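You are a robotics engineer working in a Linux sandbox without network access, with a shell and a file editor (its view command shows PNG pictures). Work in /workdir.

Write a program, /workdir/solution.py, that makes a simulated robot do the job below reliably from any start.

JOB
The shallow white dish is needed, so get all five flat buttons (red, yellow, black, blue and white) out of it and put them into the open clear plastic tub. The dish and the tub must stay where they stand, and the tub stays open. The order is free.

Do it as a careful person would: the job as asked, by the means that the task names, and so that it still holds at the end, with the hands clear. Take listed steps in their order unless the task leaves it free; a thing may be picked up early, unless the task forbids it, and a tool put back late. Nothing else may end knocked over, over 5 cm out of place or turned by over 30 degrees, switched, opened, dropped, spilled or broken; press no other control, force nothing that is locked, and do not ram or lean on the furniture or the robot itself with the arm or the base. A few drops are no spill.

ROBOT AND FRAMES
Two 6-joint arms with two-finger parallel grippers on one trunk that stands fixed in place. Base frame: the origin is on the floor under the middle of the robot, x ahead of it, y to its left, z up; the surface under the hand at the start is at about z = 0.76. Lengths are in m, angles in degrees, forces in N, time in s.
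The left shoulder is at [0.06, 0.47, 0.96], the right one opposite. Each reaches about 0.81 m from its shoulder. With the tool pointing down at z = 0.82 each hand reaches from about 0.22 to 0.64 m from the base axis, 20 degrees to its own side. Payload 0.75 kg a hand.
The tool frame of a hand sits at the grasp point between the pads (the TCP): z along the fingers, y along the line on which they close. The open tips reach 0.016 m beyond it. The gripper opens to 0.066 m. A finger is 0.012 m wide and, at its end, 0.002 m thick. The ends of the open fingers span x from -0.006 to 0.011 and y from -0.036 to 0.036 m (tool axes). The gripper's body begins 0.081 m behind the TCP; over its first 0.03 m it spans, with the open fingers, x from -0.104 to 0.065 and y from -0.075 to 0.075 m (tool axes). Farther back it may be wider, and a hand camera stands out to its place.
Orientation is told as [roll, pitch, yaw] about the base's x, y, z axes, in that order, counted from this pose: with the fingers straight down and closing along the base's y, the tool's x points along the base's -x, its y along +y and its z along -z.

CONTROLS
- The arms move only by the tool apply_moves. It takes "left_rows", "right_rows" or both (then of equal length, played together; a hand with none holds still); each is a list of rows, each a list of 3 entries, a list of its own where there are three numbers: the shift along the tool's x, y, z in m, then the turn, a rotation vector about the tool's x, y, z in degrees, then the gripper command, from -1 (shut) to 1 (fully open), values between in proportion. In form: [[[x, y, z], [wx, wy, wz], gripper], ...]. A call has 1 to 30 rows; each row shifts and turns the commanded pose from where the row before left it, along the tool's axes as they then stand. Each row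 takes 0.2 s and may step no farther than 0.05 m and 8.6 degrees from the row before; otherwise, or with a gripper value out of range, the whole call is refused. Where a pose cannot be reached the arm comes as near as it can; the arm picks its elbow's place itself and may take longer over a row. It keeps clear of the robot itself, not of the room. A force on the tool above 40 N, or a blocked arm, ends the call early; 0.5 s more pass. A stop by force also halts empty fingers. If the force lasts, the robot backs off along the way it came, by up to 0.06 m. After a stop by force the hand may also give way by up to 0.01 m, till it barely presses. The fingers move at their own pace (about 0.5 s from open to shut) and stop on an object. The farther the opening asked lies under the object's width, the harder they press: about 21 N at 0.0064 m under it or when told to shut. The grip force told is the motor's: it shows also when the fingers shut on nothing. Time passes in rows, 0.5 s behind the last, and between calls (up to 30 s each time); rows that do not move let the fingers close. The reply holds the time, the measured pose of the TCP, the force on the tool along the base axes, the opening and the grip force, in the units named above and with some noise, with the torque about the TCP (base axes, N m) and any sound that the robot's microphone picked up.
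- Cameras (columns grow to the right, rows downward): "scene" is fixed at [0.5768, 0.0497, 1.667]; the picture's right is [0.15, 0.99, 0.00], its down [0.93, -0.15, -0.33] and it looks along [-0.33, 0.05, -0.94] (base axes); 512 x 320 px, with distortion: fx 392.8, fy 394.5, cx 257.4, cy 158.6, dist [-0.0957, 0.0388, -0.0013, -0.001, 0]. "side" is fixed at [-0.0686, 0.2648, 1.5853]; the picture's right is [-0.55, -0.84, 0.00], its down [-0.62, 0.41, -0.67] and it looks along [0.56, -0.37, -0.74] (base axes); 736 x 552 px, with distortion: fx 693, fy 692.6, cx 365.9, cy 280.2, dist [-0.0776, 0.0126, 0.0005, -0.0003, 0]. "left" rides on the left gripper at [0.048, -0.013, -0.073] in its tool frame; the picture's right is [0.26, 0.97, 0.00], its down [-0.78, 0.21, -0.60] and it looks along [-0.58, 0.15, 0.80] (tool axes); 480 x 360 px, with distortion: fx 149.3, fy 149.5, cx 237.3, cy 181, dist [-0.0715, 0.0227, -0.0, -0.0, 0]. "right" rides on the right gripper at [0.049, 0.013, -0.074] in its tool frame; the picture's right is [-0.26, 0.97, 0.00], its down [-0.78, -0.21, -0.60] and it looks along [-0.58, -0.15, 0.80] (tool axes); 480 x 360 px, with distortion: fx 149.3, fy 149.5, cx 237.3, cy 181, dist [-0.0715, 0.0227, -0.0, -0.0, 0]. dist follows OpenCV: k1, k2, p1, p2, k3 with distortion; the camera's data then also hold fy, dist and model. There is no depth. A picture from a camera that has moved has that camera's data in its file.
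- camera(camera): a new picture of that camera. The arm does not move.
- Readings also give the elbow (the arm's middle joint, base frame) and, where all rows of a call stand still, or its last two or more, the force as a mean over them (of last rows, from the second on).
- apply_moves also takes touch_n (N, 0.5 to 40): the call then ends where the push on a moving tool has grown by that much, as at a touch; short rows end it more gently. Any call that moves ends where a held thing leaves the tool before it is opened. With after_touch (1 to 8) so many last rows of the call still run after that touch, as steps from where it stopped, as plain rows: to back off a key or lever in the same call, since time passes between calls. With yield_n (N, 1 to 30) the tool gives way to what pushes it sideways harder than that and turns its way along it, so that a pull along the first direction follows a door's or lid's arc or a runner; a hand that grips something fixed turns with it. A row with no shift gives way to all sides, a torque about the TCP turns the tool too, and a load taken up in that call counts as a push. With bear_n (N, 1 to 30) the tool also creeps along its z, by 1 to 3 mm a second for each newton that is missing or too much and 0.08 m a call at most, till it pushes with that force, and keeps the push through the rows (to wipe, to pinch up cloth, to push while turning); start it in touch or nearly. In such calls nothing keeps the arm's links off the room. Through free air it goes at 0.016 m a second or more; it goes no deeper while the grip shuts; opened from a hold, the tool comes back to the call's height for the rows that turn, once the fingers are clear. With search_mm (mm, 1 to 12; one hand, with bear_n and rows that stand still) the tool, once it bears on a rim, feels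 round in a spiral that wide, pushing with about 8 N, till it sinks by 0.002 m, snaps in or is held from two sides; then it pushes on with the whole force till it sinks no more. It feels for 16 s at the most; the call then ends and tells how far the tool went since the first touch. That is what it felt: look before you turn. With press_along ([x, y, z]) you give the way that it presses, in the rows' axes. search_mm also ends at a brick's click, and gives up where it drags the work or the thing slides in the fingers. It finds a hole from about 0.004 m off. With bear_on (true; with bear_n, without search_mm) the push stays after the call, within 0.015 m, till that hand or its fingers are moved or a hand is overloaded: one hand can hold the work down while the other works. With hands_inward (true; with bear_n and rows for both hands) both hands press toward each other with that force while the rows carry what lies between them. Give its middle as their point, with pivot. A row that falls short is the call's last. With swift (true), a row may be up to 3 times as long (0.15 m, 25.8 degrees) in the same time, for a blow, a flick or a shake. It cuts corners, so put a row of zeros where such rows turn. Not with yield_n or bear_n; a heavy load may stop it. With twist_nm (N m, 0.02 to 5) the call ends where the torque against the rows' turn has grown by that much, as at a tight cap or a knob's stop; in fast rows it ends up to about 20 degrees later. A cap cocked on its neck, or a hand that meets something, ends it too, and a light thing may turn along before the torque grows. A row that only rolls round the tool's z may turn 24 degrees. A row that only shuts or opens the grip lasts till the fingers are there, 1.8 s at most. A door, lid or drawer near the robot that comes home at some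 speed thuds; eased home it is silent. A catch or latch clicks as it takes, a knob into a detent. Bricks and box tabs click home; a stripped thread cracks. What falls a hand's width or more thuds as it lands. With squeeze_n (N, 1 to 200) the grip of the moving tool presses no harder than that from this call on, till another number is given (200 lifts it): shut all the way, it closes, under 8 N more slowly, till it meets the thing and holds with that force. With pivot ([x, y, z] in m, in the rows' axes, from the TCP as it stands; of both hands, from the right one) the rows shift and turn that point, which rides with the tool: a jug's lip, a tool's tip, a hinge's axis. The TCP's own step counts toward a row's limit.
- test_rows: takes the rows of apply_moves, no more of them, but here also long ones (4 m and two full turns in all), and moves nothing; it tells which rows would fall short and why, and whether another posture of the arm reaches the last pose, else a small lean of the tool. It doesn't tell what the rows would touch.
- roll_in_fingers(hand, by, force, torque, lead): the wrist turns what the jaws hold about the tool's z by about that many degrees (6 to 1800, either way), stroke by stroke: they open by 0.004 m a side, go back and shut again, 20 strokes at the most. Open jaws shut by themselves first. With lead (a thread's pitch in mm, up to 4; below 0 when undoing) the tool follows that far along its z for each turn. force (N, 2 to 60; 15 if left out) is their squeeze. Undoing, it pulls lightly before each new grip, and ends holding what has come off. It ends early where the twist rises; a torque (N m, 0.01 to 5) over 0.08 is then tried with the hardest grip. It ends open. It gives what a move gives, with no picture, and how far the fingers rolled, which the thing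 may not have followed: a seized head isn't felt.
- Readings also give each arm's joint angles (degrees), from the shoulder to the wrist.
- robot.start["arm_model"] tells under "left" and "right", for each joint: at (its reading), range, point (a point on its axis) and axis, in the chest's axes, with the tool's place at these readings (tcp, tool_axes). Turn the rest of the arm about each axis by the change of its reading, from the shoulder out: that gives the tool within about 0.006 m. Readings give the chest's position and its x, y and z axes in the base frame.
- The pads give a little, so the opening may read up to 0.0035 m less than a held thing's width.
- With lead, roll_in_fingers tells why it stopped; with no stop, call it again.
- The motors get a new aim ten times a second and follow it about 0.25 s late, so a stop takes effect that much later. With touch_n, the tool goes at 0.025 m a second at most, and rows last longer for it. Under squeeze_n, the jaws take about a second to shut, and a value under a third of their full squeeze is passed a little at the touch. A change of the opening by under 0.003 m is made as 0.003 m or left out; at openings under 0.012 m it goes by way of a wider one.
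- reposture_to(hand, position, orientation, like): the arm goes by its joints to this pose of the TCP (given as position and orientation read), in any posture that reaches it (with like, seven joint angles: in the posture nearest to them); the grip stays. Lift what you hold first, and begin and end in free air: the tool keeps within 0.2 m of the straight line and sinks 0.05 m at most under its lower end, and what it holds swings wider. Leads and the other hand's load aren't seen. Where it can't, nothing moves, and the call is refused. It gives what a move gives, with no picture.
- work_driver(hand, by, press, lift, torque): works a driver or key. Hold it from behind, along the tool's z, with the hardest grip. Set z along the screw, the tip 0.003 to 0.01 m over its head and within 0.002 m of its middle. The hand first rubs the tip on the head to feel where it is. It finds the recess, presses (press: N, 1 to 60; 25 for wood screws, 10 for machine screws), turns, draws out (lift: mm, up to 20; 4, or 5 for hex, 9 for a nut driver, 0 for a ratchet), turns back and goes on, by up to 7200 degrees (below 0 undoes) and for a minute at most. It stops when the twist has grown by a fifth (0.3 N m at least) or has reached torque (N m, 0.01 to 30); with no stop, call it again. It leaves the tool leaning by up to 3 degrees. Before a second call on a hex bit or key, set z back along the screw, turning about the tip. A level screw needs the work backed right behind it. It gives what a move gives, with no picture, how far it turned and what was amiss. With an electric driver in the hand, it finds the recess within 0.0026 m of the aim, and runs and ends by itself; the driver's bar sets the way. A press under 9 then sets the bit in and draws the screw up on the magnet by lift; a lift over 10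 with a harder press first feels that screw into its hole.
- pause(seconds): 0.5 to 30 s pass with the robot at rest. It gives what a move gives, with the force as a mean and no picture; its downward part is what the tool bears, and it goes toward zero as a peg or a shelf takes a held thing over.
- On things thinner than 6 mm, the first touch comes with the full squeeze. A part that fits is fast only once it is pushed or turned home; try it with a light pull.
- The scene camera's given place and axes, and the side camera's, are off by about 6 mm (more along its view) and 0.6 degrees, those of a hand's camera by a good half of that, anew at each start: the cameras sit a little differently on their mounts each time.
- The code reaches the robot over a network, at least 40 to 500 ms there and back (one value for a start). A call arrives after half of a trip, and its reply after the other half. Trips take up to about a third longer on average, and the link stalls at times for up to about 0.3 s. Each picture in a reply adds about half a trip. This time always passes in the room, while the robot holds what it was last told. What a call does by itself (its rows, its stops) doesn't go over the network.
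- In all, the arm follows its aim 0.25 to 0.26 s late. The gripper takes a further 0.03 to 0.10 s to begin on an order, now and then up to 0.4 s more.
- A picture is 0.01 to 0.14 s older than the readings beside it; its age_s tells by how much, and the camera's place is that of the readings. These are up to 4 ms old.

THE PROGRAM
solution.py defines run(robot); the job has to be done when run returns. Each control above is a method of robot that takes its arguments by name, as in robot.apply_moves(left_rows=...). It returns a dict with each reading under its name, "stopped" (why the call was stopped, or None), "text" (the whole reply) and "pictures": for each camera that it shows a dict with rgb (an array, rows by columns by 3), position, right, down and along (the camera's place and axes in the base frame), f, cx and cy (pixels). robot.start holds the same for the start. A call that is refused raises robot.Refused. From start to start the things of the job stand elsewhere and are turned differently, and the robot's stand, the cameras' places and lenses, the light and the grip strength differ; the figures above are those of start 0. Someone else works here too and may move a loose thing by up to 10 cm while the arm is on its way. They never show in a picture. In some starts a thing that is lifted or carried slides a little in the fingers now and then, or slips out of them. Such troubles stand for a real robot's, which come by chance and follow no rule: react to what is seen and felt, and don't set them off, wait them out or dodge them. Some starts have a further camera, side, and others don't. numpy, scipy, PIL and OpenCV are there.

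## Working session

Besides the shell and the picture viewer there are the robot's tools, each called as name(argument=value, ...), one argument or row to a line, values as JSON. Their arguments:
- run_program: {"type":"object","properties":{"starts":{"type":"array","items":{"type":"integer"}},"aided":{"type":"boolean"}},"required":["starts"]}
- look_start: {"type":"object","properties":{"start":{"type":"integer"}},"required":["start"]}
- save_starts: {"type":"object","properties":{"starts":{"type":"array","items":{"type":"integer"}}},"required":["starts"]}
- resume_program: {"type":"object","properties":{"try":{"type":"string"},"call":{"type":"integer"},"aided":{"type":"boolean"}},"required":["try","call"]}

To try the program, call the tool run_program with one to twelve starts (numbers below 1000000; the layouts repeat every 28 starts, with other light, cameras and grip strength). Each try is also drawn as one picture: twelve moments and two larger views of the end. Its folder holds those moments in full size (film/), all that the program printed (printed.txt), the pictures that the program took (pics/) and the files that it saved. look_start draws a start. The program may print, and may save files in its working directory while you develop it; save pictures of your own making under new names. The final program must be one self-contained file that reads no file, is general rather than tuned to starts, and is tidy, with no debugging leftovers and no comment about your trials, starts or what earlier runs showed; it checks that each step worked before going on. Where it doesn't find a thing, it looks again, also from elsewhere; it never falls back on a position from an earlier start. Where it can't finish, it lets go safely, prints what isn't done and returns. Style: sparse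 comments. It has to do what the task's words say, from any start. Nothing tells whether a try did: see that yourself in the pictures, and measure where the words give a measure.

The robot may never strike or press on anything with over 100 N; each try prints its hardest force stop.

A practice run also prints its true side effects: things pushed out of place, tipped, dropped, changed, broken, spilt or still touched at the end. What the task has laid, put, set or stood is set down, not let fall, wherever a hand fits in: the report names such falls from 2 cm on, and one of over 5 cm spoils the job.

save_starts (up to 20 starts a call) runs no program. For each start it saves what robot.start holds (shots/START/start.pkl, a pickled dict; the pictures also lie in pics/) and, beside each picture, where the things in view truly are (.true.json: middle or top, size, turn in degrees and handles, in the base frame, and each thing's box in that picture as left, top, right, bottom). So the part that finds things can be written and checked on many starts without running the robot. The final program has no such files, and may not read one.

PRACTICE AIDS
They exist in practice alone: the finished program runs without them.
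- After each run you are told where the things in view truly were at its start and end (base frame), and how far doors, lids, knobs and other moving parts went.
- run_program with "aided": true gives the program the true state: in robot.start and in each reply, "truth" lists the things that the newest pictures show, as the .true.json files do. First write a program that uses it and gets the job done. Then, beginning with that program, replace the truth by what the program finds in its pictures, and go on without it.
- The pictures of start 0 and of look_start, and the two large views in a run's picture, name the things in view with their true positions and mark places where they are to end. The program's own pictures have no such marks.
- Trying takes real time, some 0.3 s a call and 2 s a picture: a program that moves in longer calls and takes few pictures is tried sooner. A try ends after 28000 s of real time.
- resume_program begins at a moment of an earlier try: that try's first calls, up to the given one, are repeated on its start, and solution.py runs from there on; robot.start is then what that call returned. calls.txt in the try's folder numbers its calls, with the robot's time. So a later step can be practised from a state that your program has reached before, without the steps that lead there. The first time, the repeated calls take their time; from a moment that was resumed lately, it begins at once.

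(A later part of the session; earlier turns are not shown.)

```bash
cd /workdir; cat src/a_*.py src/b_*.py
```

```text
"""Move the five buttons from the shallow dish into the clear tub, one at a time."""

from dataclasses import dataclass
from itertools import chain

import cv2
import numpy as np
from scipy import ndimage
from scipy.optimize import least_squares

COLOURS = ("red", "yellow", "black", "blue", "white")
TABLE = 0.76
BUTTON_RADIUS, BUTTON_HEIGHT = 0.0102, 0.004
DISH_RADIUS, DISH_FLAT, DISH_FLOOR, DISH_RIM = 0.058, 0.044, TABLE + 0.004, TABLE + 0.022
TUB_FLOOR, TUB_RIM, TUB_TAPER = TABLE + 0.005, TABLE + 0.116, 0.085
PLATFORM_FRONT, PLATFORM_TOP = 0.19, 0.83

TIP, PAD, WRIST = 0.016, 0.0025, 0.2
FULL_GAP, EASY_GAP, SNUG_GAP = 0.066, 0.03, 0.0245
# A button is held by its thin rim only, so a hard squeeze slowly wrings it out of the fingertips.
GRASP_SQUEEZE, CARRY_SQUEEZE = 8, 5
REACH, ROLL_LIMIT = 0.587, np.radians(160)
# Heights of the TCP that clear the tub and the dish, and heights of the two close looks over a grasp.
TRAVEL, SKIM, HOVER, LOW = TUB_RIM + TIP + 0.035, DISH_RIM + TIP + 0.027, 0.045, 0.013
GOOD_FALL, WORST_FALL = 0.04, 0.045
LIKELY, SURE = 0.75, 0.85
WORKSPACE = np.array([0.4, 0.0]), (0.25, 0.42)
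SWEEP = [np.array([x, y]) for y in (-0.3, -0.15, 0, 0.15, 0.3) for x in (0.32, 0.46)]
# A joint trails its aim by its friction; the shoulder also sags with the arm's stretch.
FRICTION, SAG = np.radians([0.16, 1.15, 0.4, 0.12, 0.2, 0.2]), np.array([0, 0.052, 0, 0, 0, 0])
# Joint offsets, shift of the arm, shift and turn of the camera on its mount.
ERROR_SPREAD = np.r_[np.radians([0.5, 0.5, 0.5, 2.5, 2.5, 2.5]), 1e-4, 1e-4, 0.004, [0.0035] * 3, np.radians([0.4] * 3)]
TOOL_DOWN = np.diag([-1.0, 1.0, -1.0])


def norm(v):
    return np.linalg.norm(v, axis=-1)


def wrap(angle):
    return (angle + np.pi) % (2 * np.pi) - np.pi


def rotation(vector):
    return cv2.Rodrigues(np.array(vector, float))[0]


def turn_of(matrix):
    return cv2.Rodrigues(np.ascontiguousarray(matrix))[0].ravel()


def frame(axes, position):
    pose = np.eye(4)
    pose[:3, :3], pose[:3, 3] = axes, position
    return pose


def carry(pose, points):
    return np.asarray(points) @ pose[:3, :3].T + pose[:3, 3]


def heading(angle):
    return np.stack([np.cos(angle), np.sin(angle)], -1)


def turned(xy, angle):
    return xy @ np.array([heading(angle), heading(angle + np.pi / 2)])


def at_height(xy, z):
    xy = np.asarray(xy, float)
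    return np.concatenate([xy, np.full(xy.shape[:-1] + (1,), z)], -1)


def on_level(origin, ray, z):
    return origin[..., :2] + ray[..., :2] * ((z - origin[..., 2]) / ray[..., 2])[..., None]


def tool_pose(position, yaw, lean=(0.0, 0.0)):
    """Fingers down, turned by yaw, then leaned by a horizontal rotation vector."""
    return frame(rotation([*lean, 0]) @ rotation([0, 0, yaw]) @ TOOL_DOWN, position)


def yaw_and_lean(pose):
    axis = np.cross([0, 0, -1], pose[:3, 2])
    lean = axis / max(norm(axis), 1e-9) * np.arccos(np.clip(-pose[2, 2], -1, 1))
    level = rotation(-lean) @ pose[:3, :3] @ TOOL_DOWN
    return np.arctan2(level[1, 0], level[0, 0]), lean[:2]


def shifted(pose, shift):
    return frame(pose[:3, :3], pose[:3, 3] + shift)


def at_level(pose, z):
    return frame(pose[:3, :3], at_height(pose[:2, 3], z))


def camera_pose(picture):
    u, _, v = np.linalg.svd(np.array([picture[k] for k in ("right", "down", "along")]).T)
    return frame(u @ v, picture["position"])


@dataclass(frozen=True)
class Shape:
    """A level outline: a rectangle with rounded corners, or a circle."""

    half: tuple
    corner: float

    def distance(self, points):
        beyond = np.abs(points) - (np.array(self.half) - self.corner)
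        return norm(np.maximum(beyond, 0)) + np.minimum(beyond.max(-1), 0) - self.corner

    def outline(self, count):
        points = heading(np.arange(count) * 2 * np.pi / count) * np.mean(self.half)
        limit = np.array(self.half) - self.corner
        core = np.clip(points, -limit, limit)
        normals = (points - core) / norm(points - core)[:, None]
        return core + self.corner * normals, normals


BUTTON = Shape((BUTTON_RADIUS, BUTTON_RADIUS), BUTTON_RADIUS)
DISH = Shape((DISH_RADIUS, DISH_RADIUS), DISH_RADIUS)
TUB = Shape((0.0555, 0.0595), 0.022)


@dataclass
class Thing:
    shape: Shape
    xy: np.ndarray
    z: float
    yaw: float = 0.0
    score: float = 0.0
    scale: float = 1.0
    colour: str = ""
    sighting: tuple = ()

    @property
    def point(self):
        return at_height(self.xy, self.z)

    def distance(self, points):
        """How far the points lie outside the outline, seen from above."""
        return self.shape.distance(turned(np.asarray(points)[..., :2] - self.xy, -self.yaw))


class Shot:
    """A picture, the place it was taken from and the part of it that the fingers leave free."""

    def __init__(self, picture, pose, hidden=()):
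        self.pose = pose
        self.lens = np.array([picture["f"], picture.get("fy", picture["f"])])
        self.middle = np.array([picture["cx"], picture["cy"]])
        self.dist = picture.get("dist", [0] * 5)
        self.tones = cv2.GaussianBlur(np.float32(picture["rgb"]), (0, 0), 0.5) + 10
        hues = np.log(self.tones[::4, ::4].reshape(-1, 3))
        hues -= hues.mean(1, keepdims=True)
        self.cast = np.median(hues[norm(hues) <= np.percentile(norm(hues), 50)], 0)
        self.free = np.zeros(self.tones.shape[:2], np.float32)
        self.free[3:-3, 3:-3] = 1
        for corners in hidden:
            cv2.fillConvexPoly(self.free, cv2.convexHull(self.pixels(corners).round().astype(np.int32)), 0)

    def pixels(self, points, pose=None):
        local = carry(np.linalg.inv(self.pose if pose is None else pose), points)
        x, y = np.moveaxis(local[..., :2] / np.maximum(local[..., 2:], 0.2 * norm(local)[..., None]), -1, 0)
        k1, k2, p1, p2, k3 = self.dist
        r = x * x + y * y
        bulge = 1 + r * (k1 + r * (k2 + r * k3))
        bent = np.stack([x * bulge + 2 * p1 * x * y + p2 * (r + 2 * x * x),
                         y * bulge + 2 * p2 * x * y + p1 * (r + 2 * y * y)], -1)
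        return bent * self.lens + self.middle

    def grain(self, point):
        """The size of a pixel on a level surface at that point."""
        (a, b), (c, d) = self.pixels(point + 0.001 * np.eye(3)[:2]) - self.pixels(point)
        return 0.001 / max(np.sqrt(abs(a * d - b * c)), 1e-3)

    def sample(self, xy, z):
        pixels = np.float32(self.pixels(at_height(xy, z)))
        tones = cv2.remap(self.tones, pixels, None, cv2.INTER_CUBIC, borderMode=cv2.BORDER_REPLICATE)
        return np.log(np.maximum(tones, 5)), cv2.remap(self.free, pixels, None, cv2.INTER_NEAREST)

    def tone(self, thing, scales):
        """The median tone on scaled copies of the thing's outline."""
        points = turned(thing.shape.outline(40)[0], thing.yaw)
        tones, free = self.sample(thing.xy + np.array(scales)[:, None, None] * points, thing.z)
        return np.median(tones[free >= free.max()], 0) - self.cast

    def shows(self, thing):
        return self.sample(thing.xy + thing.shape.outline(24)[0][None], thing.z)[1].mean()


def grid(centre, half, cell):
    steps = [np.arange(-n, n + 1) * cell for n in np.int32(np.broadcast_to(half, 2) / cell)]
    return np.stack(np.meshgrid(*steps, indexing="ij"), -1) + centre


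def peaks(score, apart, least):
    found = np.argwhere((score == ndimage.maximum_filter(score, int(apart) | 1)) & (score > least))
    return sorted(found, key=lambda index: -score[tuple(index)])


def match(shot, shape, z, centre, half, cell, yaws=(0,), scales=(0.96, 1, 1.04), least=0.3):
    """Places at height z where edges run along the shape's outline, best first."""
    extent = 1.3 * max(shape.half) + 3 * cell
    places = grid(centre, np.add(half, extent), cell)
    tones, free = shot.sample(places, z)
    along, across = np.gradient(cv2.GaussianBlur(tones, (0, 0), 0.7), axis=(0, 1))
    weight = free / ((along ** 2 + across ** 2).sum(-1) + 3 * (0.005 * min(1, cell / 0.001)) ** 2)
    cosine, sine = (along ** 2 - across ** 2).sum(-1) * weight, (2 * along * across).sum(-1) * weight
    trials, scores = [(yaw, scale) for yaw in yaws for scale in scales], []
    for yaw, scale in trials:
        distance = shape.distance(turned(grid(0, extent, cell), -yaw) / scale)
        angle = 2 * np.arctan2(*np.gradient(distance)[::-1])
        band = np.exp(-0.5 * (distance / (0.8 * cell)) ** 2)
        band /= band.sum()
        agreement = cv2.filter2D(cosine, -1, band * np.cos(angle)) + cv2.filter2D(sine, -1, band * np.sin(angle))
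        scores.append(agreement / np.maximum(cv2.filter2D(free, -1, band), 0.7))
    best, which = np.max(scores, 0), np.argmax(scores, 0)
    return [Thing(shape, places[i, j], z, trials[which[i, j]][0], float(best[i, j]), trials[which[i, j]][1])
            for i, j in peaks(best, 1.2 * shape.half[0] / cell, least) if (np.abs(places[i, j] - centre) <= half).all()]


def sharpen(shot, thing):
    """Fit the thing's outline to the nearest edges; returns the share of it that they confirm."""
    grain = shot.grain(thing.point)
    points, normals = thing.shape.outline(96 if thing.shape != BUTTON else 32)
    size = np.mean(thing.shape.half)
    for width in (3.0, 2.0, 1.5):
        arms, out = turned(points, thing.yaw), turned(normals, thing.yaw)
        span = max(width * grain, 0.02 * width * size)
        offsets = np.linspace(-span, span, 25)
        tones, free = shot.sample((thing.xy + thing.scale * arms)[:, None] + offsets[:, None] * out[:, None], thing.z)
        strength = norm(np.gradient(ndimage.gaussian_filter1d(np.exp(tones), 1, axis=1), axis=1))
        edges = offsets[(strength * np.exp(-0.7 * (offsets / span) ** 2)).argmax(1)]
        effect = np.c_[out, arms[:, 0] * out[:, 1] - arms[:, 1] * out[:, 0], (arms * out).sum(1)]
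        miss, seen, tolerance = edges, free.min(1), max(0.5 * grain, 0.012 * size)
        for _ in range(5):
            weighed = effect.T * seen / (1 + (miss / tolerance) ** 2)
            change = np.linalg.solve(weighed @ effect + np.diag([0.1, 0.1, size ** 2, size ** 2]), weighed @ edges)
            miss = edges - effect @ change
        thing.xy, thing.yaw, thing.scale = thing.xy + change[:2], thing.yaw + change[2], thing.scale + change[3]
    return float(np.mean(seen * (np.abs(miss) < 1.5 * tolerance)))


def pale_rims(shot, z, centre, half, others):
    """Places ringed by a bright ridge, as a white button's rim shows on a white ground."""
    cell = 0.0007
    places = grid(centre, np.add(half, 0.016), cell)
    tones, free = shot.sample(places, z)
    grey, free = tones.mean(-1), cv2.erode(free, np.ones((5, 5)))
    for other in others:
        free[other.distance(places) < 0.002] = 0
    around = cv2.GaussianBlur(grey * free, (0, 0), 2.5) / (cv2.GaussianBlur(free, (0, 0), 2.5) + 1e-6)
    detail = free * np.tanh((grey - around) / 0.06)
    radius = norm(grid(0, 0.013, cell))
    inner, rim, outer = (np.exp(-((radius - ring) / 0.0014) ** 2) for ring in (0.0064, 0.0088, 0.0111))
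    ridge = rim - 0.6 * outer - 0.35 * inner
    energy = cv2.filter2D(detail ** 2 + 0.15 ** 2, -1, np.float32((radius > 0.005) & (radius < 0.0125)))
    score = cv2.filter2D(detail, -1, ridge) / np.sqrt(energy * (ridge ** 2).sum())
    found = []
    for i, j in peaks(score, 0.012 / cell, 0.44):
        if norm(places[i, j] - centre) <= half:
            near = np.s_[i - 3:i + 4, j - 3:j + 4]
            weight = np.maximum(score[near] - 0.6 * score[i, j], 0).ravel()
            middle = np.average(places[near].reshape(-1, 2), 0, weight)
            found.append(Thing(BUTTON, middle, z, score=float(score[i, j]), colour="white"))
    return found


def find_dish(shot, centre, half):
    for dish in match(shot, DISH, DISH_RIM, centre, half, 0.002, least=0.7)[:3]:
        confirmed, inside = sharpen(shot, dish), shot.tone(dish, (0.7, 0.8, 0.9))
        if confirmed > 0.55 and np.ptp(inside) < 0.3 and inside.mean() > shot.tone(dish, (1.1, 1.2)).mean() + 0.1:
            return dish
    return None


def tub_rims(shot, centre, half, yaws, scales, least):
    rims = match(shot, TUB, TUB_RIM, centre, half, 0.002, yaws, scales, least)[:5]
    for rim in rims:
        rim.score *= sharpen(shot, rim) / max(float(shot.shows(rim)), 0.7)
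    return sorted((rim for rim in rims if rim.score > least and abs(rim.scale - 1) < 0.08), key=lambda rim: -rim.score)


def find_tub(shot, centre, half, dish):
    for tub in tub_rims(shot, centre, half, np.radians(np.arange(0, 180, 5)), (1,), 0.52):
        red, green, blue = shot.tone(tub, (0.5, 0.7, 0.85)) - shot.tone(tub, (1.15, 1.3))
        if -0.02 < blue - red < 0.9 and -0.4 < green < 0.85 and tub.distance(dish.xy) > 0.04:
            return tub
    return None


def confirm_tub(shot, tub):
    """The tub as this picture shows it, if it stands about where it is thought to."""
    yaws = tub.yaw + np.radians([-3, 0, 3, 87, 90, 93])
    return next(iter(tub_rims(shot, tub.xy, 0.03, yaws, (0.97, 1, 1.03), 0.46)), None)


def ground(xy, dish):
    return DISH_FLOOR if dish.distance(xy) < -0.005 else TABLE


def colour_of(shot, button, on_white):
    red, green, blue = inside = shot.tone(button, (0.5, 0.7, 0.85))
    tints = {"red": (red - green) / 0.9 - max(green - blue, 0) / 2, "yellow": (green - blue) / 0.9, "blue": blue - red}
    if max(tints.values()) > 0.3:
        return max(tints, key=tints.get)
    lighter = inside.mean() - shot.tone(button, (1.25, 1.4)).mean()
    return "white" if lighter > (-0.25 if on_white else 0.15) else "black"


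def find_buttons(shot, centre, half, dish):
    """Buttons near the centre, each at the height of what it lies on, the surest last."""
    z, eye, found = DISH_FLOOR + BUTTON_HEIGHT / 2, shot.pose[:3, 3], []
    cell = float(np.clip(0.7 * shot.grain(at_height(centre, z)), 0.001, 0.0014))
    for button in match(shot, BUTTON, z, centre, half, cell, scales=(0.92, 1, 1.08), least=0.66)[:12]:
        in_dish = ground(button.xy, dish) > TABLE
        if sharpen(shot, button) > 0.7 and 0.82 < button.scale < 1.18:
            button.colour = colour_of(shot, button, in_dish)
            beside = dish.distance(on_level(eye, button.point - eye, DISH_RIM)) > 0.008
            if button.colour != "white" or (beside and not in_dish and button.score > LIKELY):
                found.append(button)
    if norm(dish.xy - centre) < np.max(half) + DISH_RADIUS:
        found += pale_rims(shot, DISH_FLOOR + BUTTON_HEIGHT, dish.xy, DISH_FLAT, found)
    for button in found:
        z = ground(button.xy, dish) + button.z - DISH_FLOOR
        button.xy, button.z = on_level(eye, button.point - eye, z), z
    return sorted(found, key=lambda button: button.score)


def bare_table(shot, places, dish):
    """For each place of a grid, how far the plain surface that the dish stands on runs on round it."""
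    cell = norm(places[1, 0] - places[0, 0])
    tones, free = shot.sample(places, TABLE)
    slope = norm(np.concatenate(np.gradient(cv2.GaussianBlur(tones, (0, 0), 1.2), axis=(0, 1)), -1))
    round_dish = np.abs(dish.distance(places) - 0.04) < 0.025
    limit = max(3.5 * np.percentile(slope[round_dish], 35), 0.02)
    marks, _ = ndimage.label(slope > limit, np.ones((3, 3)))
    edges = (marks > 0) & (np.bincount(marks.ravel())[marks] * cell ** 2 > 0.009 ** 2)
    room = ndimage.distance_transform_edt(~edges & (free > 0)) * cell
    labels, _ = ndimage.label(room > 0.012)
    return room * (labels == np.bincount(labels[round_dish & (labels > 0)], minlength=1).argmax()) * (labels > 0)
```

```bash
cd /workdir; cat src/c_*.py src/d_*.py
```

```text
def fingers(gap):
    """The corners of each finger, in the tool frame."""
    levels = ((TIP, 0.006, 0.002), (-0.05, 0.025, 0.028))
    return np.array([[[PAD + x * width, side * (gap / 2 + y), z] for z, width, thickness in levels
                      for x in (-1, 1) for y in (0, thickness)] for side in (-1, 1)])


def tips(gap):
    return np.array([[PAD + x, side * (gap / 2 + y), TIP]
                     for x in np.linspace(-0.006, 0.006, 5) for y in (0, 0.002) for side in (-1, 1)])


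def shanks(gap):
    ends, roots = fingers(gap)[:, :4].reshape(-1, 3), fingers(gap)[:, 4:].reshape(-1, 3)
    return np.concatenate([ends + share * (roots - ends) for share in (0.15, 0.3, 0.5, 0.75, 1)])


def housing():
    """Points a little ahead of the gripper's body and camera."""
    faces = ((-0.028, 0.028, 0.075, -0.075), (-0.04, 0.04, 0.075, -0.095),
             (0.02, 0.065, 0.027, -0.067), (-0.104, -0.03, 0.025, -0.088))
    return np.array([[x, y, z] for back, front, width, z in faces
                     for x in np.linspace(back, front, int((front - back) / 0.007) + 1)
                     for y in np.linspace(-width, width, int(width / 0.009) + 1)])


def whole_hand(gap):
    return np.vstack([tips(gap), shanks(gap), housing()])


def clear_of_tub(points, tub, taper=0.0):
    """How far the points stay from the tub on a straight way down or, given its taper, where they are."""
    above = points[..., 2] - TUB_RIM
    return np.maximum(tub.distance(points) - taper * above, above).min(-1)


def over(pose, height, tub):
    """The pose raised by that height, and set back till the hand passes the tub's overhanging rim."""
    lacking = max(0.012 - clear_of_tub(carry(pose, whole_hand(FULL_GAP / 2)), tub), 0) * (height > LOW)
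    away = pose[:2, 3] - tub.xy
    return shifted(pose, [*(lacking * away / norm(away)), height])


def clear_of_dish(points, dish):
    outside = dish.distance(points)
    wall = (DISH_RADIUS - DISH_FLAT) * np.clip((DISH_RIM - points[..., 2]) / (DISH_RIM - DISH_FLOOR), 0.15, 1)
    return np.max([outside, -outside - wall, points[..., 2] - DISH_RIM], 0).min(-1)


def angle_between(pose, other):
    return norm(turn_of(pose[:3, :3].T @ other[:3, :3]))


def lined_up(pose, other):
    return angle_between(pose, other) < np.radians(6.5) and norm(pose[:2, 3] - other[:2, 3]) < 0.012


def placed(poses, points):
    return np.einsum("nij,pj->npi", poses[:, :3, :3], points) + poses[:, None, :3, 3]


def plan_grasp(arm, xy, dish, tub, others, failed=()):
    """The way to stand over a button at xy that leaves the fingers most room: (score, pose, opening) or None."""
    now, poses, costs = arm.pose, [], []
    begun = norm(now[:2, 3] - xy) < 0.03
    stances = [(lean, -0.007 * lean) for lean in np.radians(np.arange(-35, 36, 5))] + [(0, -0.003), (0, 0.003)]
    for yaw in np.radians(np.arange(0, 360, 7.5)):
        repeats = sum(abs(np.sin(yaw - old)) < 0.3 for old in failed)
        for lean, aside in stances:
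            axes = tool_pose([0, 0, 0], yaw)[:3, :3] @ rotation([0, lean, 0])
            lowest = axes @ [PAD - 0.006 * np.sign(lean), 0, TIP]
            pose = frame(axes, np.r_[xy - (axes @ [PAD + aside, 0, TIP])[:2], ground(xy, dish) - lowest[2]])
            if arm.reaches(pose) and arm.reaches(shifted(pose, [0, 0, HOVER])):
                turn = angle_between(now, pose)
                poses.append(pose)
                costs.append(0.8 * abs(lean) + 2 * lean ** 2 + 50 * abs(aside) + 0.03 * arm.roll(pose) ** 2
                             + 0.5 * repeats + begun * (0.1 * (turn > 0.045) + 0.2 * (turn > 0.1) - 0.3))
    if not poses:
        return None
    poses, best = np.array(poses), None
    hands = placed(poses, whole_hand(FULL_GAP / 2))
    costs = np.array(costs) + 450 * np.maximum(0.006 - clear_of_tub(hands, tub, TUB_TAPER), 0)
    by_tub = clear_of_tub(hands, tub)
    by_robot = np.maximum(hands[..., 0] - PLATFORM_FRONT, hands[..., 2] - PLATFORM_TOP).min(-1)
    lopsided = () if arm.touches else ((0.034, -0.002), (0.034, 0.002))
    for opening, across in ((0.027, 0), (EASY_GAP, 0), (0.034, 0), *lopsided):
        trials = poses @ frame(np.eye(3), [0, across, 0])
        ends = placed(trials, tips(opening))
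        room = [np.full(len(poses), (opening / 2 + side * across - BUTTON_RADIUS) / 0.005) for side in (-1, 1)]
        room += [clear_of_dish(placed(trials, whole_hand(opening)), dish) / 0.005, by_tub / 0.02, by_robot / 0.015]
        room = np.minimum(room + [other.distance(ends).min(-1) / 0.006 for other in others], 1.3)
        scores = room.min(0) + 0.3 * room.mean(0) - costs + 0.15 * (begun and opening == arm.opening)
        if best is None or scores.max() > best[0]:
            best = scores.max(), trials[scores.argmax()], opening
    return best if best[0] > -6 else None


def plan_release(arm, tub):
    """The pose that takes the fingers deepest into the tub, and how far a button falls from there."""
    spins = np.array([frame(rotation([0, 0, yaw]), 0) for yaw in np.radians(np.arange(0, 360, 15))])
    now, plans = arm.pose, []
    for place in tub.xy + turned(grid(0, 0.017, 0.008).reshape(-1, 2), tub.yaw):
        pose = arm.within_reach(tool_pose(at_height(place, TUB_RIM - 0.06), tub.yaw))
        poses = pose @ spins
        points = placed(poses, whole_hand(FULL_GAP / 2))
        outside = tub.distance(points)
        rises = TUB_RIM - np.where((outside > -0.009) & (outside < 0.016), points[..., 2], np.inf).min(-1)
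        for pose, rise, tip in zip(poses, rises, points[:, :20].mean(1)):
            fall, roll = tip[2] + rise - TUB_FLOOR, abs(arm.roll(pose))
            cost = fall + 0.2 * norm(tip[:2] - tub.xy) + 0.001 * roll ** 2 + (roll > ROLL_LIMIT)
            plans.append((cost - 0.004 * lined_up(now, pose), shifted(pose, [0, 0, rise]), fall))
    return min(plans, key=lambda plan: plan[0])[1:]


class Arm:
    """One arm, steered in true poses: it corrects for joint offsets and joint friction."""

    def __init__(self, robot, name, arms):
        self.robot, self.name, self.arms = robot, name, arms
        start = robot.start
        model = start["arm_model"][name]
        chest = frame(np.array(start["chest axes"]).T, start["chest position"])
        self.used = [j for j, (low, high) in enumerate(model["range"]) if high > low]
        self.zero = np.radians(model["at"])[self.used]
        self.points = carry(chest, model["point"])[self.used]
        axes = np.array(model["axis"])[self.used] @ chest[:3, :3].T
        self.axes = axes / norm(axes)[:, None]
        self.tool = chest @ frame(rotation(turn_of(np.array(model["tool_axes"]).T @ TOOL_DOWN)) @ TOOL_DOWN,
                                  model["tcp"])
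        self.shoulder = self.points[1]
        self.side = np.sign(self.shoulder[1])
        self.error = np.zeros(15)
        self.matches, self.touches, self.anchor = [], [], None
        self.opening, self.squeeze, self.load = FULL_GAP, GRASP_SQUEEZE, None
        self.read(start)
        self.aim, self.friction, self.reach = self.joints, FRICTION, REACH
        self.bias = -0.4 * FRICTION * (SAG > 0) - SAG * self.chain(self.joints)[1][2]
        self.mount = np.linalg.inv(self.chain(self.joints)[0]) @ camera_pose(start["pictures"][name])

    def chain(self, joints):
        motion, axes, points = np.eye(4), [], []
        for axis, point, angle in zip(self.axes, self.points, joints - self.zero):
            axes.append(motion[:3, :3] @ axis)
            points.append(carry(motion, point))
            turn = rotation(axis * angle)
            motion = motion @ frame(turn, point - turn @ point)
        pose = motion @ self.tool
        return pose, np.hstack([np.cross(axes, pose[:3, 3] - points), axes]).T

    def solve(self, goal, joints):
        for _ in range(30):
            pose, jacobian = self.chain(joints)
            miss = np.r_[goal[:3, 3] - pose[:3, 3], turn_of(goal[:3, :3] @ pose[:3, :3].T)]
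            if norm(miss) < 5e-5:
                break
            step = np.linalg.solve(jacobian.T @ jacobian + 2e-5 * np.eye(6), jacobian.T @ miss)
            joints = joints + step * min(1, 0.3 / max(norm(step), 1e-9))
            joints[2] = max(joints[2], np.radians(6))
        return joints

    def resting(self, joints):
        """The aim that holds the joints there without urging them either way."""
        return joints + self.bias + SAG * self.chain(joints)[1][2]

    def read(self, reply):
        roll, pitch, yaw = np.radians(reply[f"{self.name}_orientation"])
        axes = rotation([0, 0, yaw]) @ rotation([0, pitch, 0]) @ rotation([roll, 0, 0]) @ TOOL_DOWN
        seed = np.radians(reply[f"{self.name}_joint angles"])[self.used]
        self.joints = self.solve(frame(axes, reply[f"{self.name}_position"]), seed)
        self.gap = reply[f"{self.name}_finger_gap"]

    def true_pose(self, joints, error):
        return shifted(self.chain(joints + error[:6])[0], error[6:9])

    def true_camera(self, joints, error):
        return self.true_pose(joints, error) @ frame(rotation(error[12:]) @ self.mount[:3, :3],
                                                     self.mount[:3, 3] + error[9:12])

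    @property
    def pose(self):
        return self.true_pose(self.joints, self.error)

    @property
    def position(self):
        return self.pose[:3, 3]

    def wrist(self, pose):
        return pose[:3, 3] - WRIST * pose[:3, 2] - self.shoulder - self.error[6:9]

    def bearing(self, point):
        return np.arctan2(point[1] - self.shoulder[1], point[0] - self.shoulder[0])

    def roll(self, pose):
        wrist = self.wrist(pose)
        return wrap(yaw_and_lean(pose)[0] - np.arctan2(wrist[1], wrist[0]))

    def reaches(self, pose):
        wrist = self.wrist(pose)
        return norm(wrist) <= self.reach and norm(wrist[:2]) > 0.15 and abs(self.roll(pose)) <= ROLL_LIMIT

    def within_reach(self, pose):
        """The pose, leaned outward about its TCP as far as the arm's length demands."""
        across = np.r_[heading(self.bearing(pose[:3, 3]) - np.pi / 2), 0]
        reach = self.reach + np.interp(pose[2, 3], [SKIM, TRAVEL], [0.002, -0.012])
        for _ in range(90):
            if norm(self.wrist(pose)) <= reach:
                break
            pose = frame(rotation(across * np.radians(0.5)) @ pose[:3, :3], pose[:3, 3])
        return pose

    def line(self, begin, end, step):
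        (yaw, lean), (end_yaw, end_lean) = yaw_and_lean(begin), yaw_and_lean(end)
        swing = self.bearing(end[:3, 3]) - self.bearing(begin[:3, 3]) + self.roll(end) - self.roll(begin)
        swing += wrap(end_yaw - yaw - swing)
        shift = end[:3, 3] - begin[:3, 3]
        count = int(max(norm(shift) / step, np.hypot(swing, norm(end_lean - lean)) / np.radians(7.5))) + 1
        return [self.within_reach(tool_pose(begin[:3, 3] + s * shift, yaw + s * swing, lean + s * (end_lean - lean)))
                for s in np.arange(1, count + 1) / count]

    def move(self, *goals, step=0.04, opening=None):
        """Go along straight lines through the goals; False if the hand was stopped or held up."""
        joints, urge, aims = self.joints, self.aim - self.resting(self.joints), []
        for begin, goal in zip((self.pose, *goals), goals):
            for pose in self.line(begin, goal, step):
                wanted = self.solve(shifted(pose, -self.error[6:9]), joints + self.error[:6]) - self.error[:6]
                share = np.clip(np.abs(wanted - joints) / np.radians(0.08), 0, 1)
                joints, urge = wanted, urge + share * (np.sign(wanted - joints) * self.friction - urge)
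                aims.append(self.resting(joints) + urge)
        if opening is not None:
            self.opening = opening
        if not self.play(aims + aims[-1:]):
            return False
        if pose[2, 3] < TUB_RIM + TIP and norm(self.position - pose[:3, 3]) > 0.008:
            return False
        miss = joints - self.joints
        usual = np.clip(miss, -0.4 * FRICTION, 0.4 * FRICTION)
        self.bias = self.bias + np.clip(miss, -0.04, 0.04) - 0.75 * usual
        self.friction = np.clip(self.friction + 0.25 * usual * np.sign(urge), 0.6 * FRICTION, 1.6 * FRICTION)
        return True

    def play(self, aims):
        path = [self.aim]
        for a, b in zip(path + aims, aims):
            change = np.linalg.inv(self.chain(a)[0]) @ self.chain(b)[0]
            count = int(max(norm(change[:3, 3]) / 0.048, norm(turn_of(change[:3, :3])) / np.radians(8.4))) + 1
            path += [a + (b - a) * (k + 1) / count for k in range(count)]
        poses = [self.chain(joints)[0] for joints in path]
        changes = [np.linalg.inv(a) @ b for a, b in zip(poses, poses[1:])]
        grip = float(2 * self.opening / FULL_GAP - 1)
        rows = [[c[:3, 3].round(6).tolist(), np.degrees(turn_of(c[:3, :3])).round(4).tolist(), grip] for c in changes]
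        for first in range(0, len(rows), 30):
            reply = self.robot.apply_moves(**{f"{self.name}_rows": rows[first:first + 30]}, squeeze_n=self.squeeze)
            self.read(reply)
            if reply["stopped"] or any("out of reach" in key for key in reply):
                self.recover(reply)
                return False
        self.aim = path[-1]
        return True

    def recover(self, reply):
        """A stop resets both arms' aims; near full stretch, friction alone may have caused it."""
        self.aim = self.resting(self.joints)
        if reply["stopped"]:
            print(f"Move cut short: {reply['stopped'].split(';')[0]}.")
            for arm in self.arms:
                arm.read(reply)
                arm.aim = arm.joints
        if norm(self.wrist(self.pose)) > self.reach - 0.015 and self.gap > 0.01:
            self.reach = max(self.reach - 0.005, REACH - 0.025)

    def grip(self, opening):
        self.opening, self.squeeze = opening, GRASP_SQUEEZE
        self.play([self.aim] * 3)
        if self.holds():
            self.squeeze = CARRY_SQUEEZE

    def holds(self):
        return self.opening == 0 and 0.014 < self.gap < 0.025

    def travel(self, goal, opening=None, tub=None):
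        """Go to the goal at a height that clears the tub, or only the dish where a given tub is out of the way."""
        if not lined_up(self.pose, goal):
            high, low = ([at_level(pose, max(height, pose[2, 3])) for pose in (self.pose, goal)]
                         for height in (TRAVEL, SKIM))
            swept = np.vstack([carry(pose, whole_hand(self.gap)) for pose in self.line(*low, 0.01)])
            way = low if tub and clear_of_tub(swept, tub) > 0.022 else high
            if not self.move(*way, opening=opening):
                return False
            if way[1][2, 3] < goal[2, 3] + 0.002:
                return True
        return self.move(goal, step=0.02, opening=opening)

    def touch_down(self, goal):
        """Sink by small steps till the fingertips rest on the ground; False if it isn't where it should be."""
        for _ in range(3):
            if not self.move(shifted(goal, [0, 0, 0.009]), step=0.004):
                return False
            if norm(self.position[:2] - goal[:2, 3]) < 0.001:
                break
        doubt = 0.003 if self.touches else 0.007
        if not self.move(at_level(self.pose, goal[2, 3] + doubt / 2 + 0.001), step=0.004):
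            return False
        pose, joints, lead = self.chain(self.joints)[0], self.joints, self.aim - self.joints
        heights = [np.inf, np.inf, self.position[2] - goal[2, 3]]
        for depth in np.arange(1, 14) * 0.0015:
            # Fingers that close while they touch the dish drag it along, so they narrow beforehand.
            if self.touches and heights[-1] < 0.003:
                self.opening = min(self.opening, SNUG_GAP)
            joints = self.solve(shifted(pose, [0, 0, -depth]), joints)
            if not self.play([joints + lead]):
                return False
            heights.append(self.position[2] - goal[2, 3])
            expected = self.touches and heights[-1] < 0.0015
            if heights[-3 if expected else -4] - heights[-1] < 0.0007:
                if not self.play([self.joints + lead]):
                    return False
                heights.append(self.position[2] - goal[2, 3])
                if heights[-2] - heights[-1] < 0.0007:
                    return heights[-1] < doubt
        return False

    def lift(self, goal):
        eased = (shifted(self.pose, [0, 0, rise]) for rise in (0.002, 0.006))
        return self.move(*eased, goal, step=0.02)

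    def shot(self):
        picture = self.robot.camera(camera=self.name)["pictures"][self.name]
        self.joints = self.solve(camera_pose(picture) @ np.linalg.inv(self.mount), self.joints)
        return Shot(picture, self.true_camera(self.joints, self.error), carry(self.pose, fingers(self.gap)))

    def sight(self, shot, thing):
        thing.sighting = self, self.joints, carry(np.linalg.inv(shot.pose), thing.point), thing.z

    def locate(self, sighting, error):
        _, joints, ray, z = sighting
        camera = self.true_camera(joints, error)
        return on_level(camera[:3, 3], camera[:3, :3] @ ray, z)

    def compare(self, sighting, other):
        if norm(self.locate(sighting, self.error) - self.locate(other, self.error)) < 0.025:
            self.matches.append((sighting, other))

    def calibrate(self):
        """Find the errors under which repeated sightings agree and touches lie on the ground."""
        pinned = self.error * np.isin(np.arange(15), (6, 7))

        def misses(weighed):
            error = pinned + weighed * ERROR_SPREAD
            apart = [(self.locate(a, error) - self.locate(b, error)) / 0.0007 for a, b in self.matches]
            above = [(carry(self.true_pose(joints, error), tips(gap))[:, 2].min() - z) / 0.001
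                     for joints, gap, z in self.touches]
            seen = np.r_[np.ravel(apart), above]
            return np.r_[np.sign(seen) * np.sqrt(4 * np.log1p(seen ** 2 / 4)), weighed]

        self.error = pinned + least_squares(misses, (self.error - pinned) / ERROR_SPREAD, max_nfev=12).x * ERROR_SPREAD
        if self.anchor:
            sighting, xy = self.anchor
            self.error[6:8] += xy - self.locate(sighting, self.error)
```

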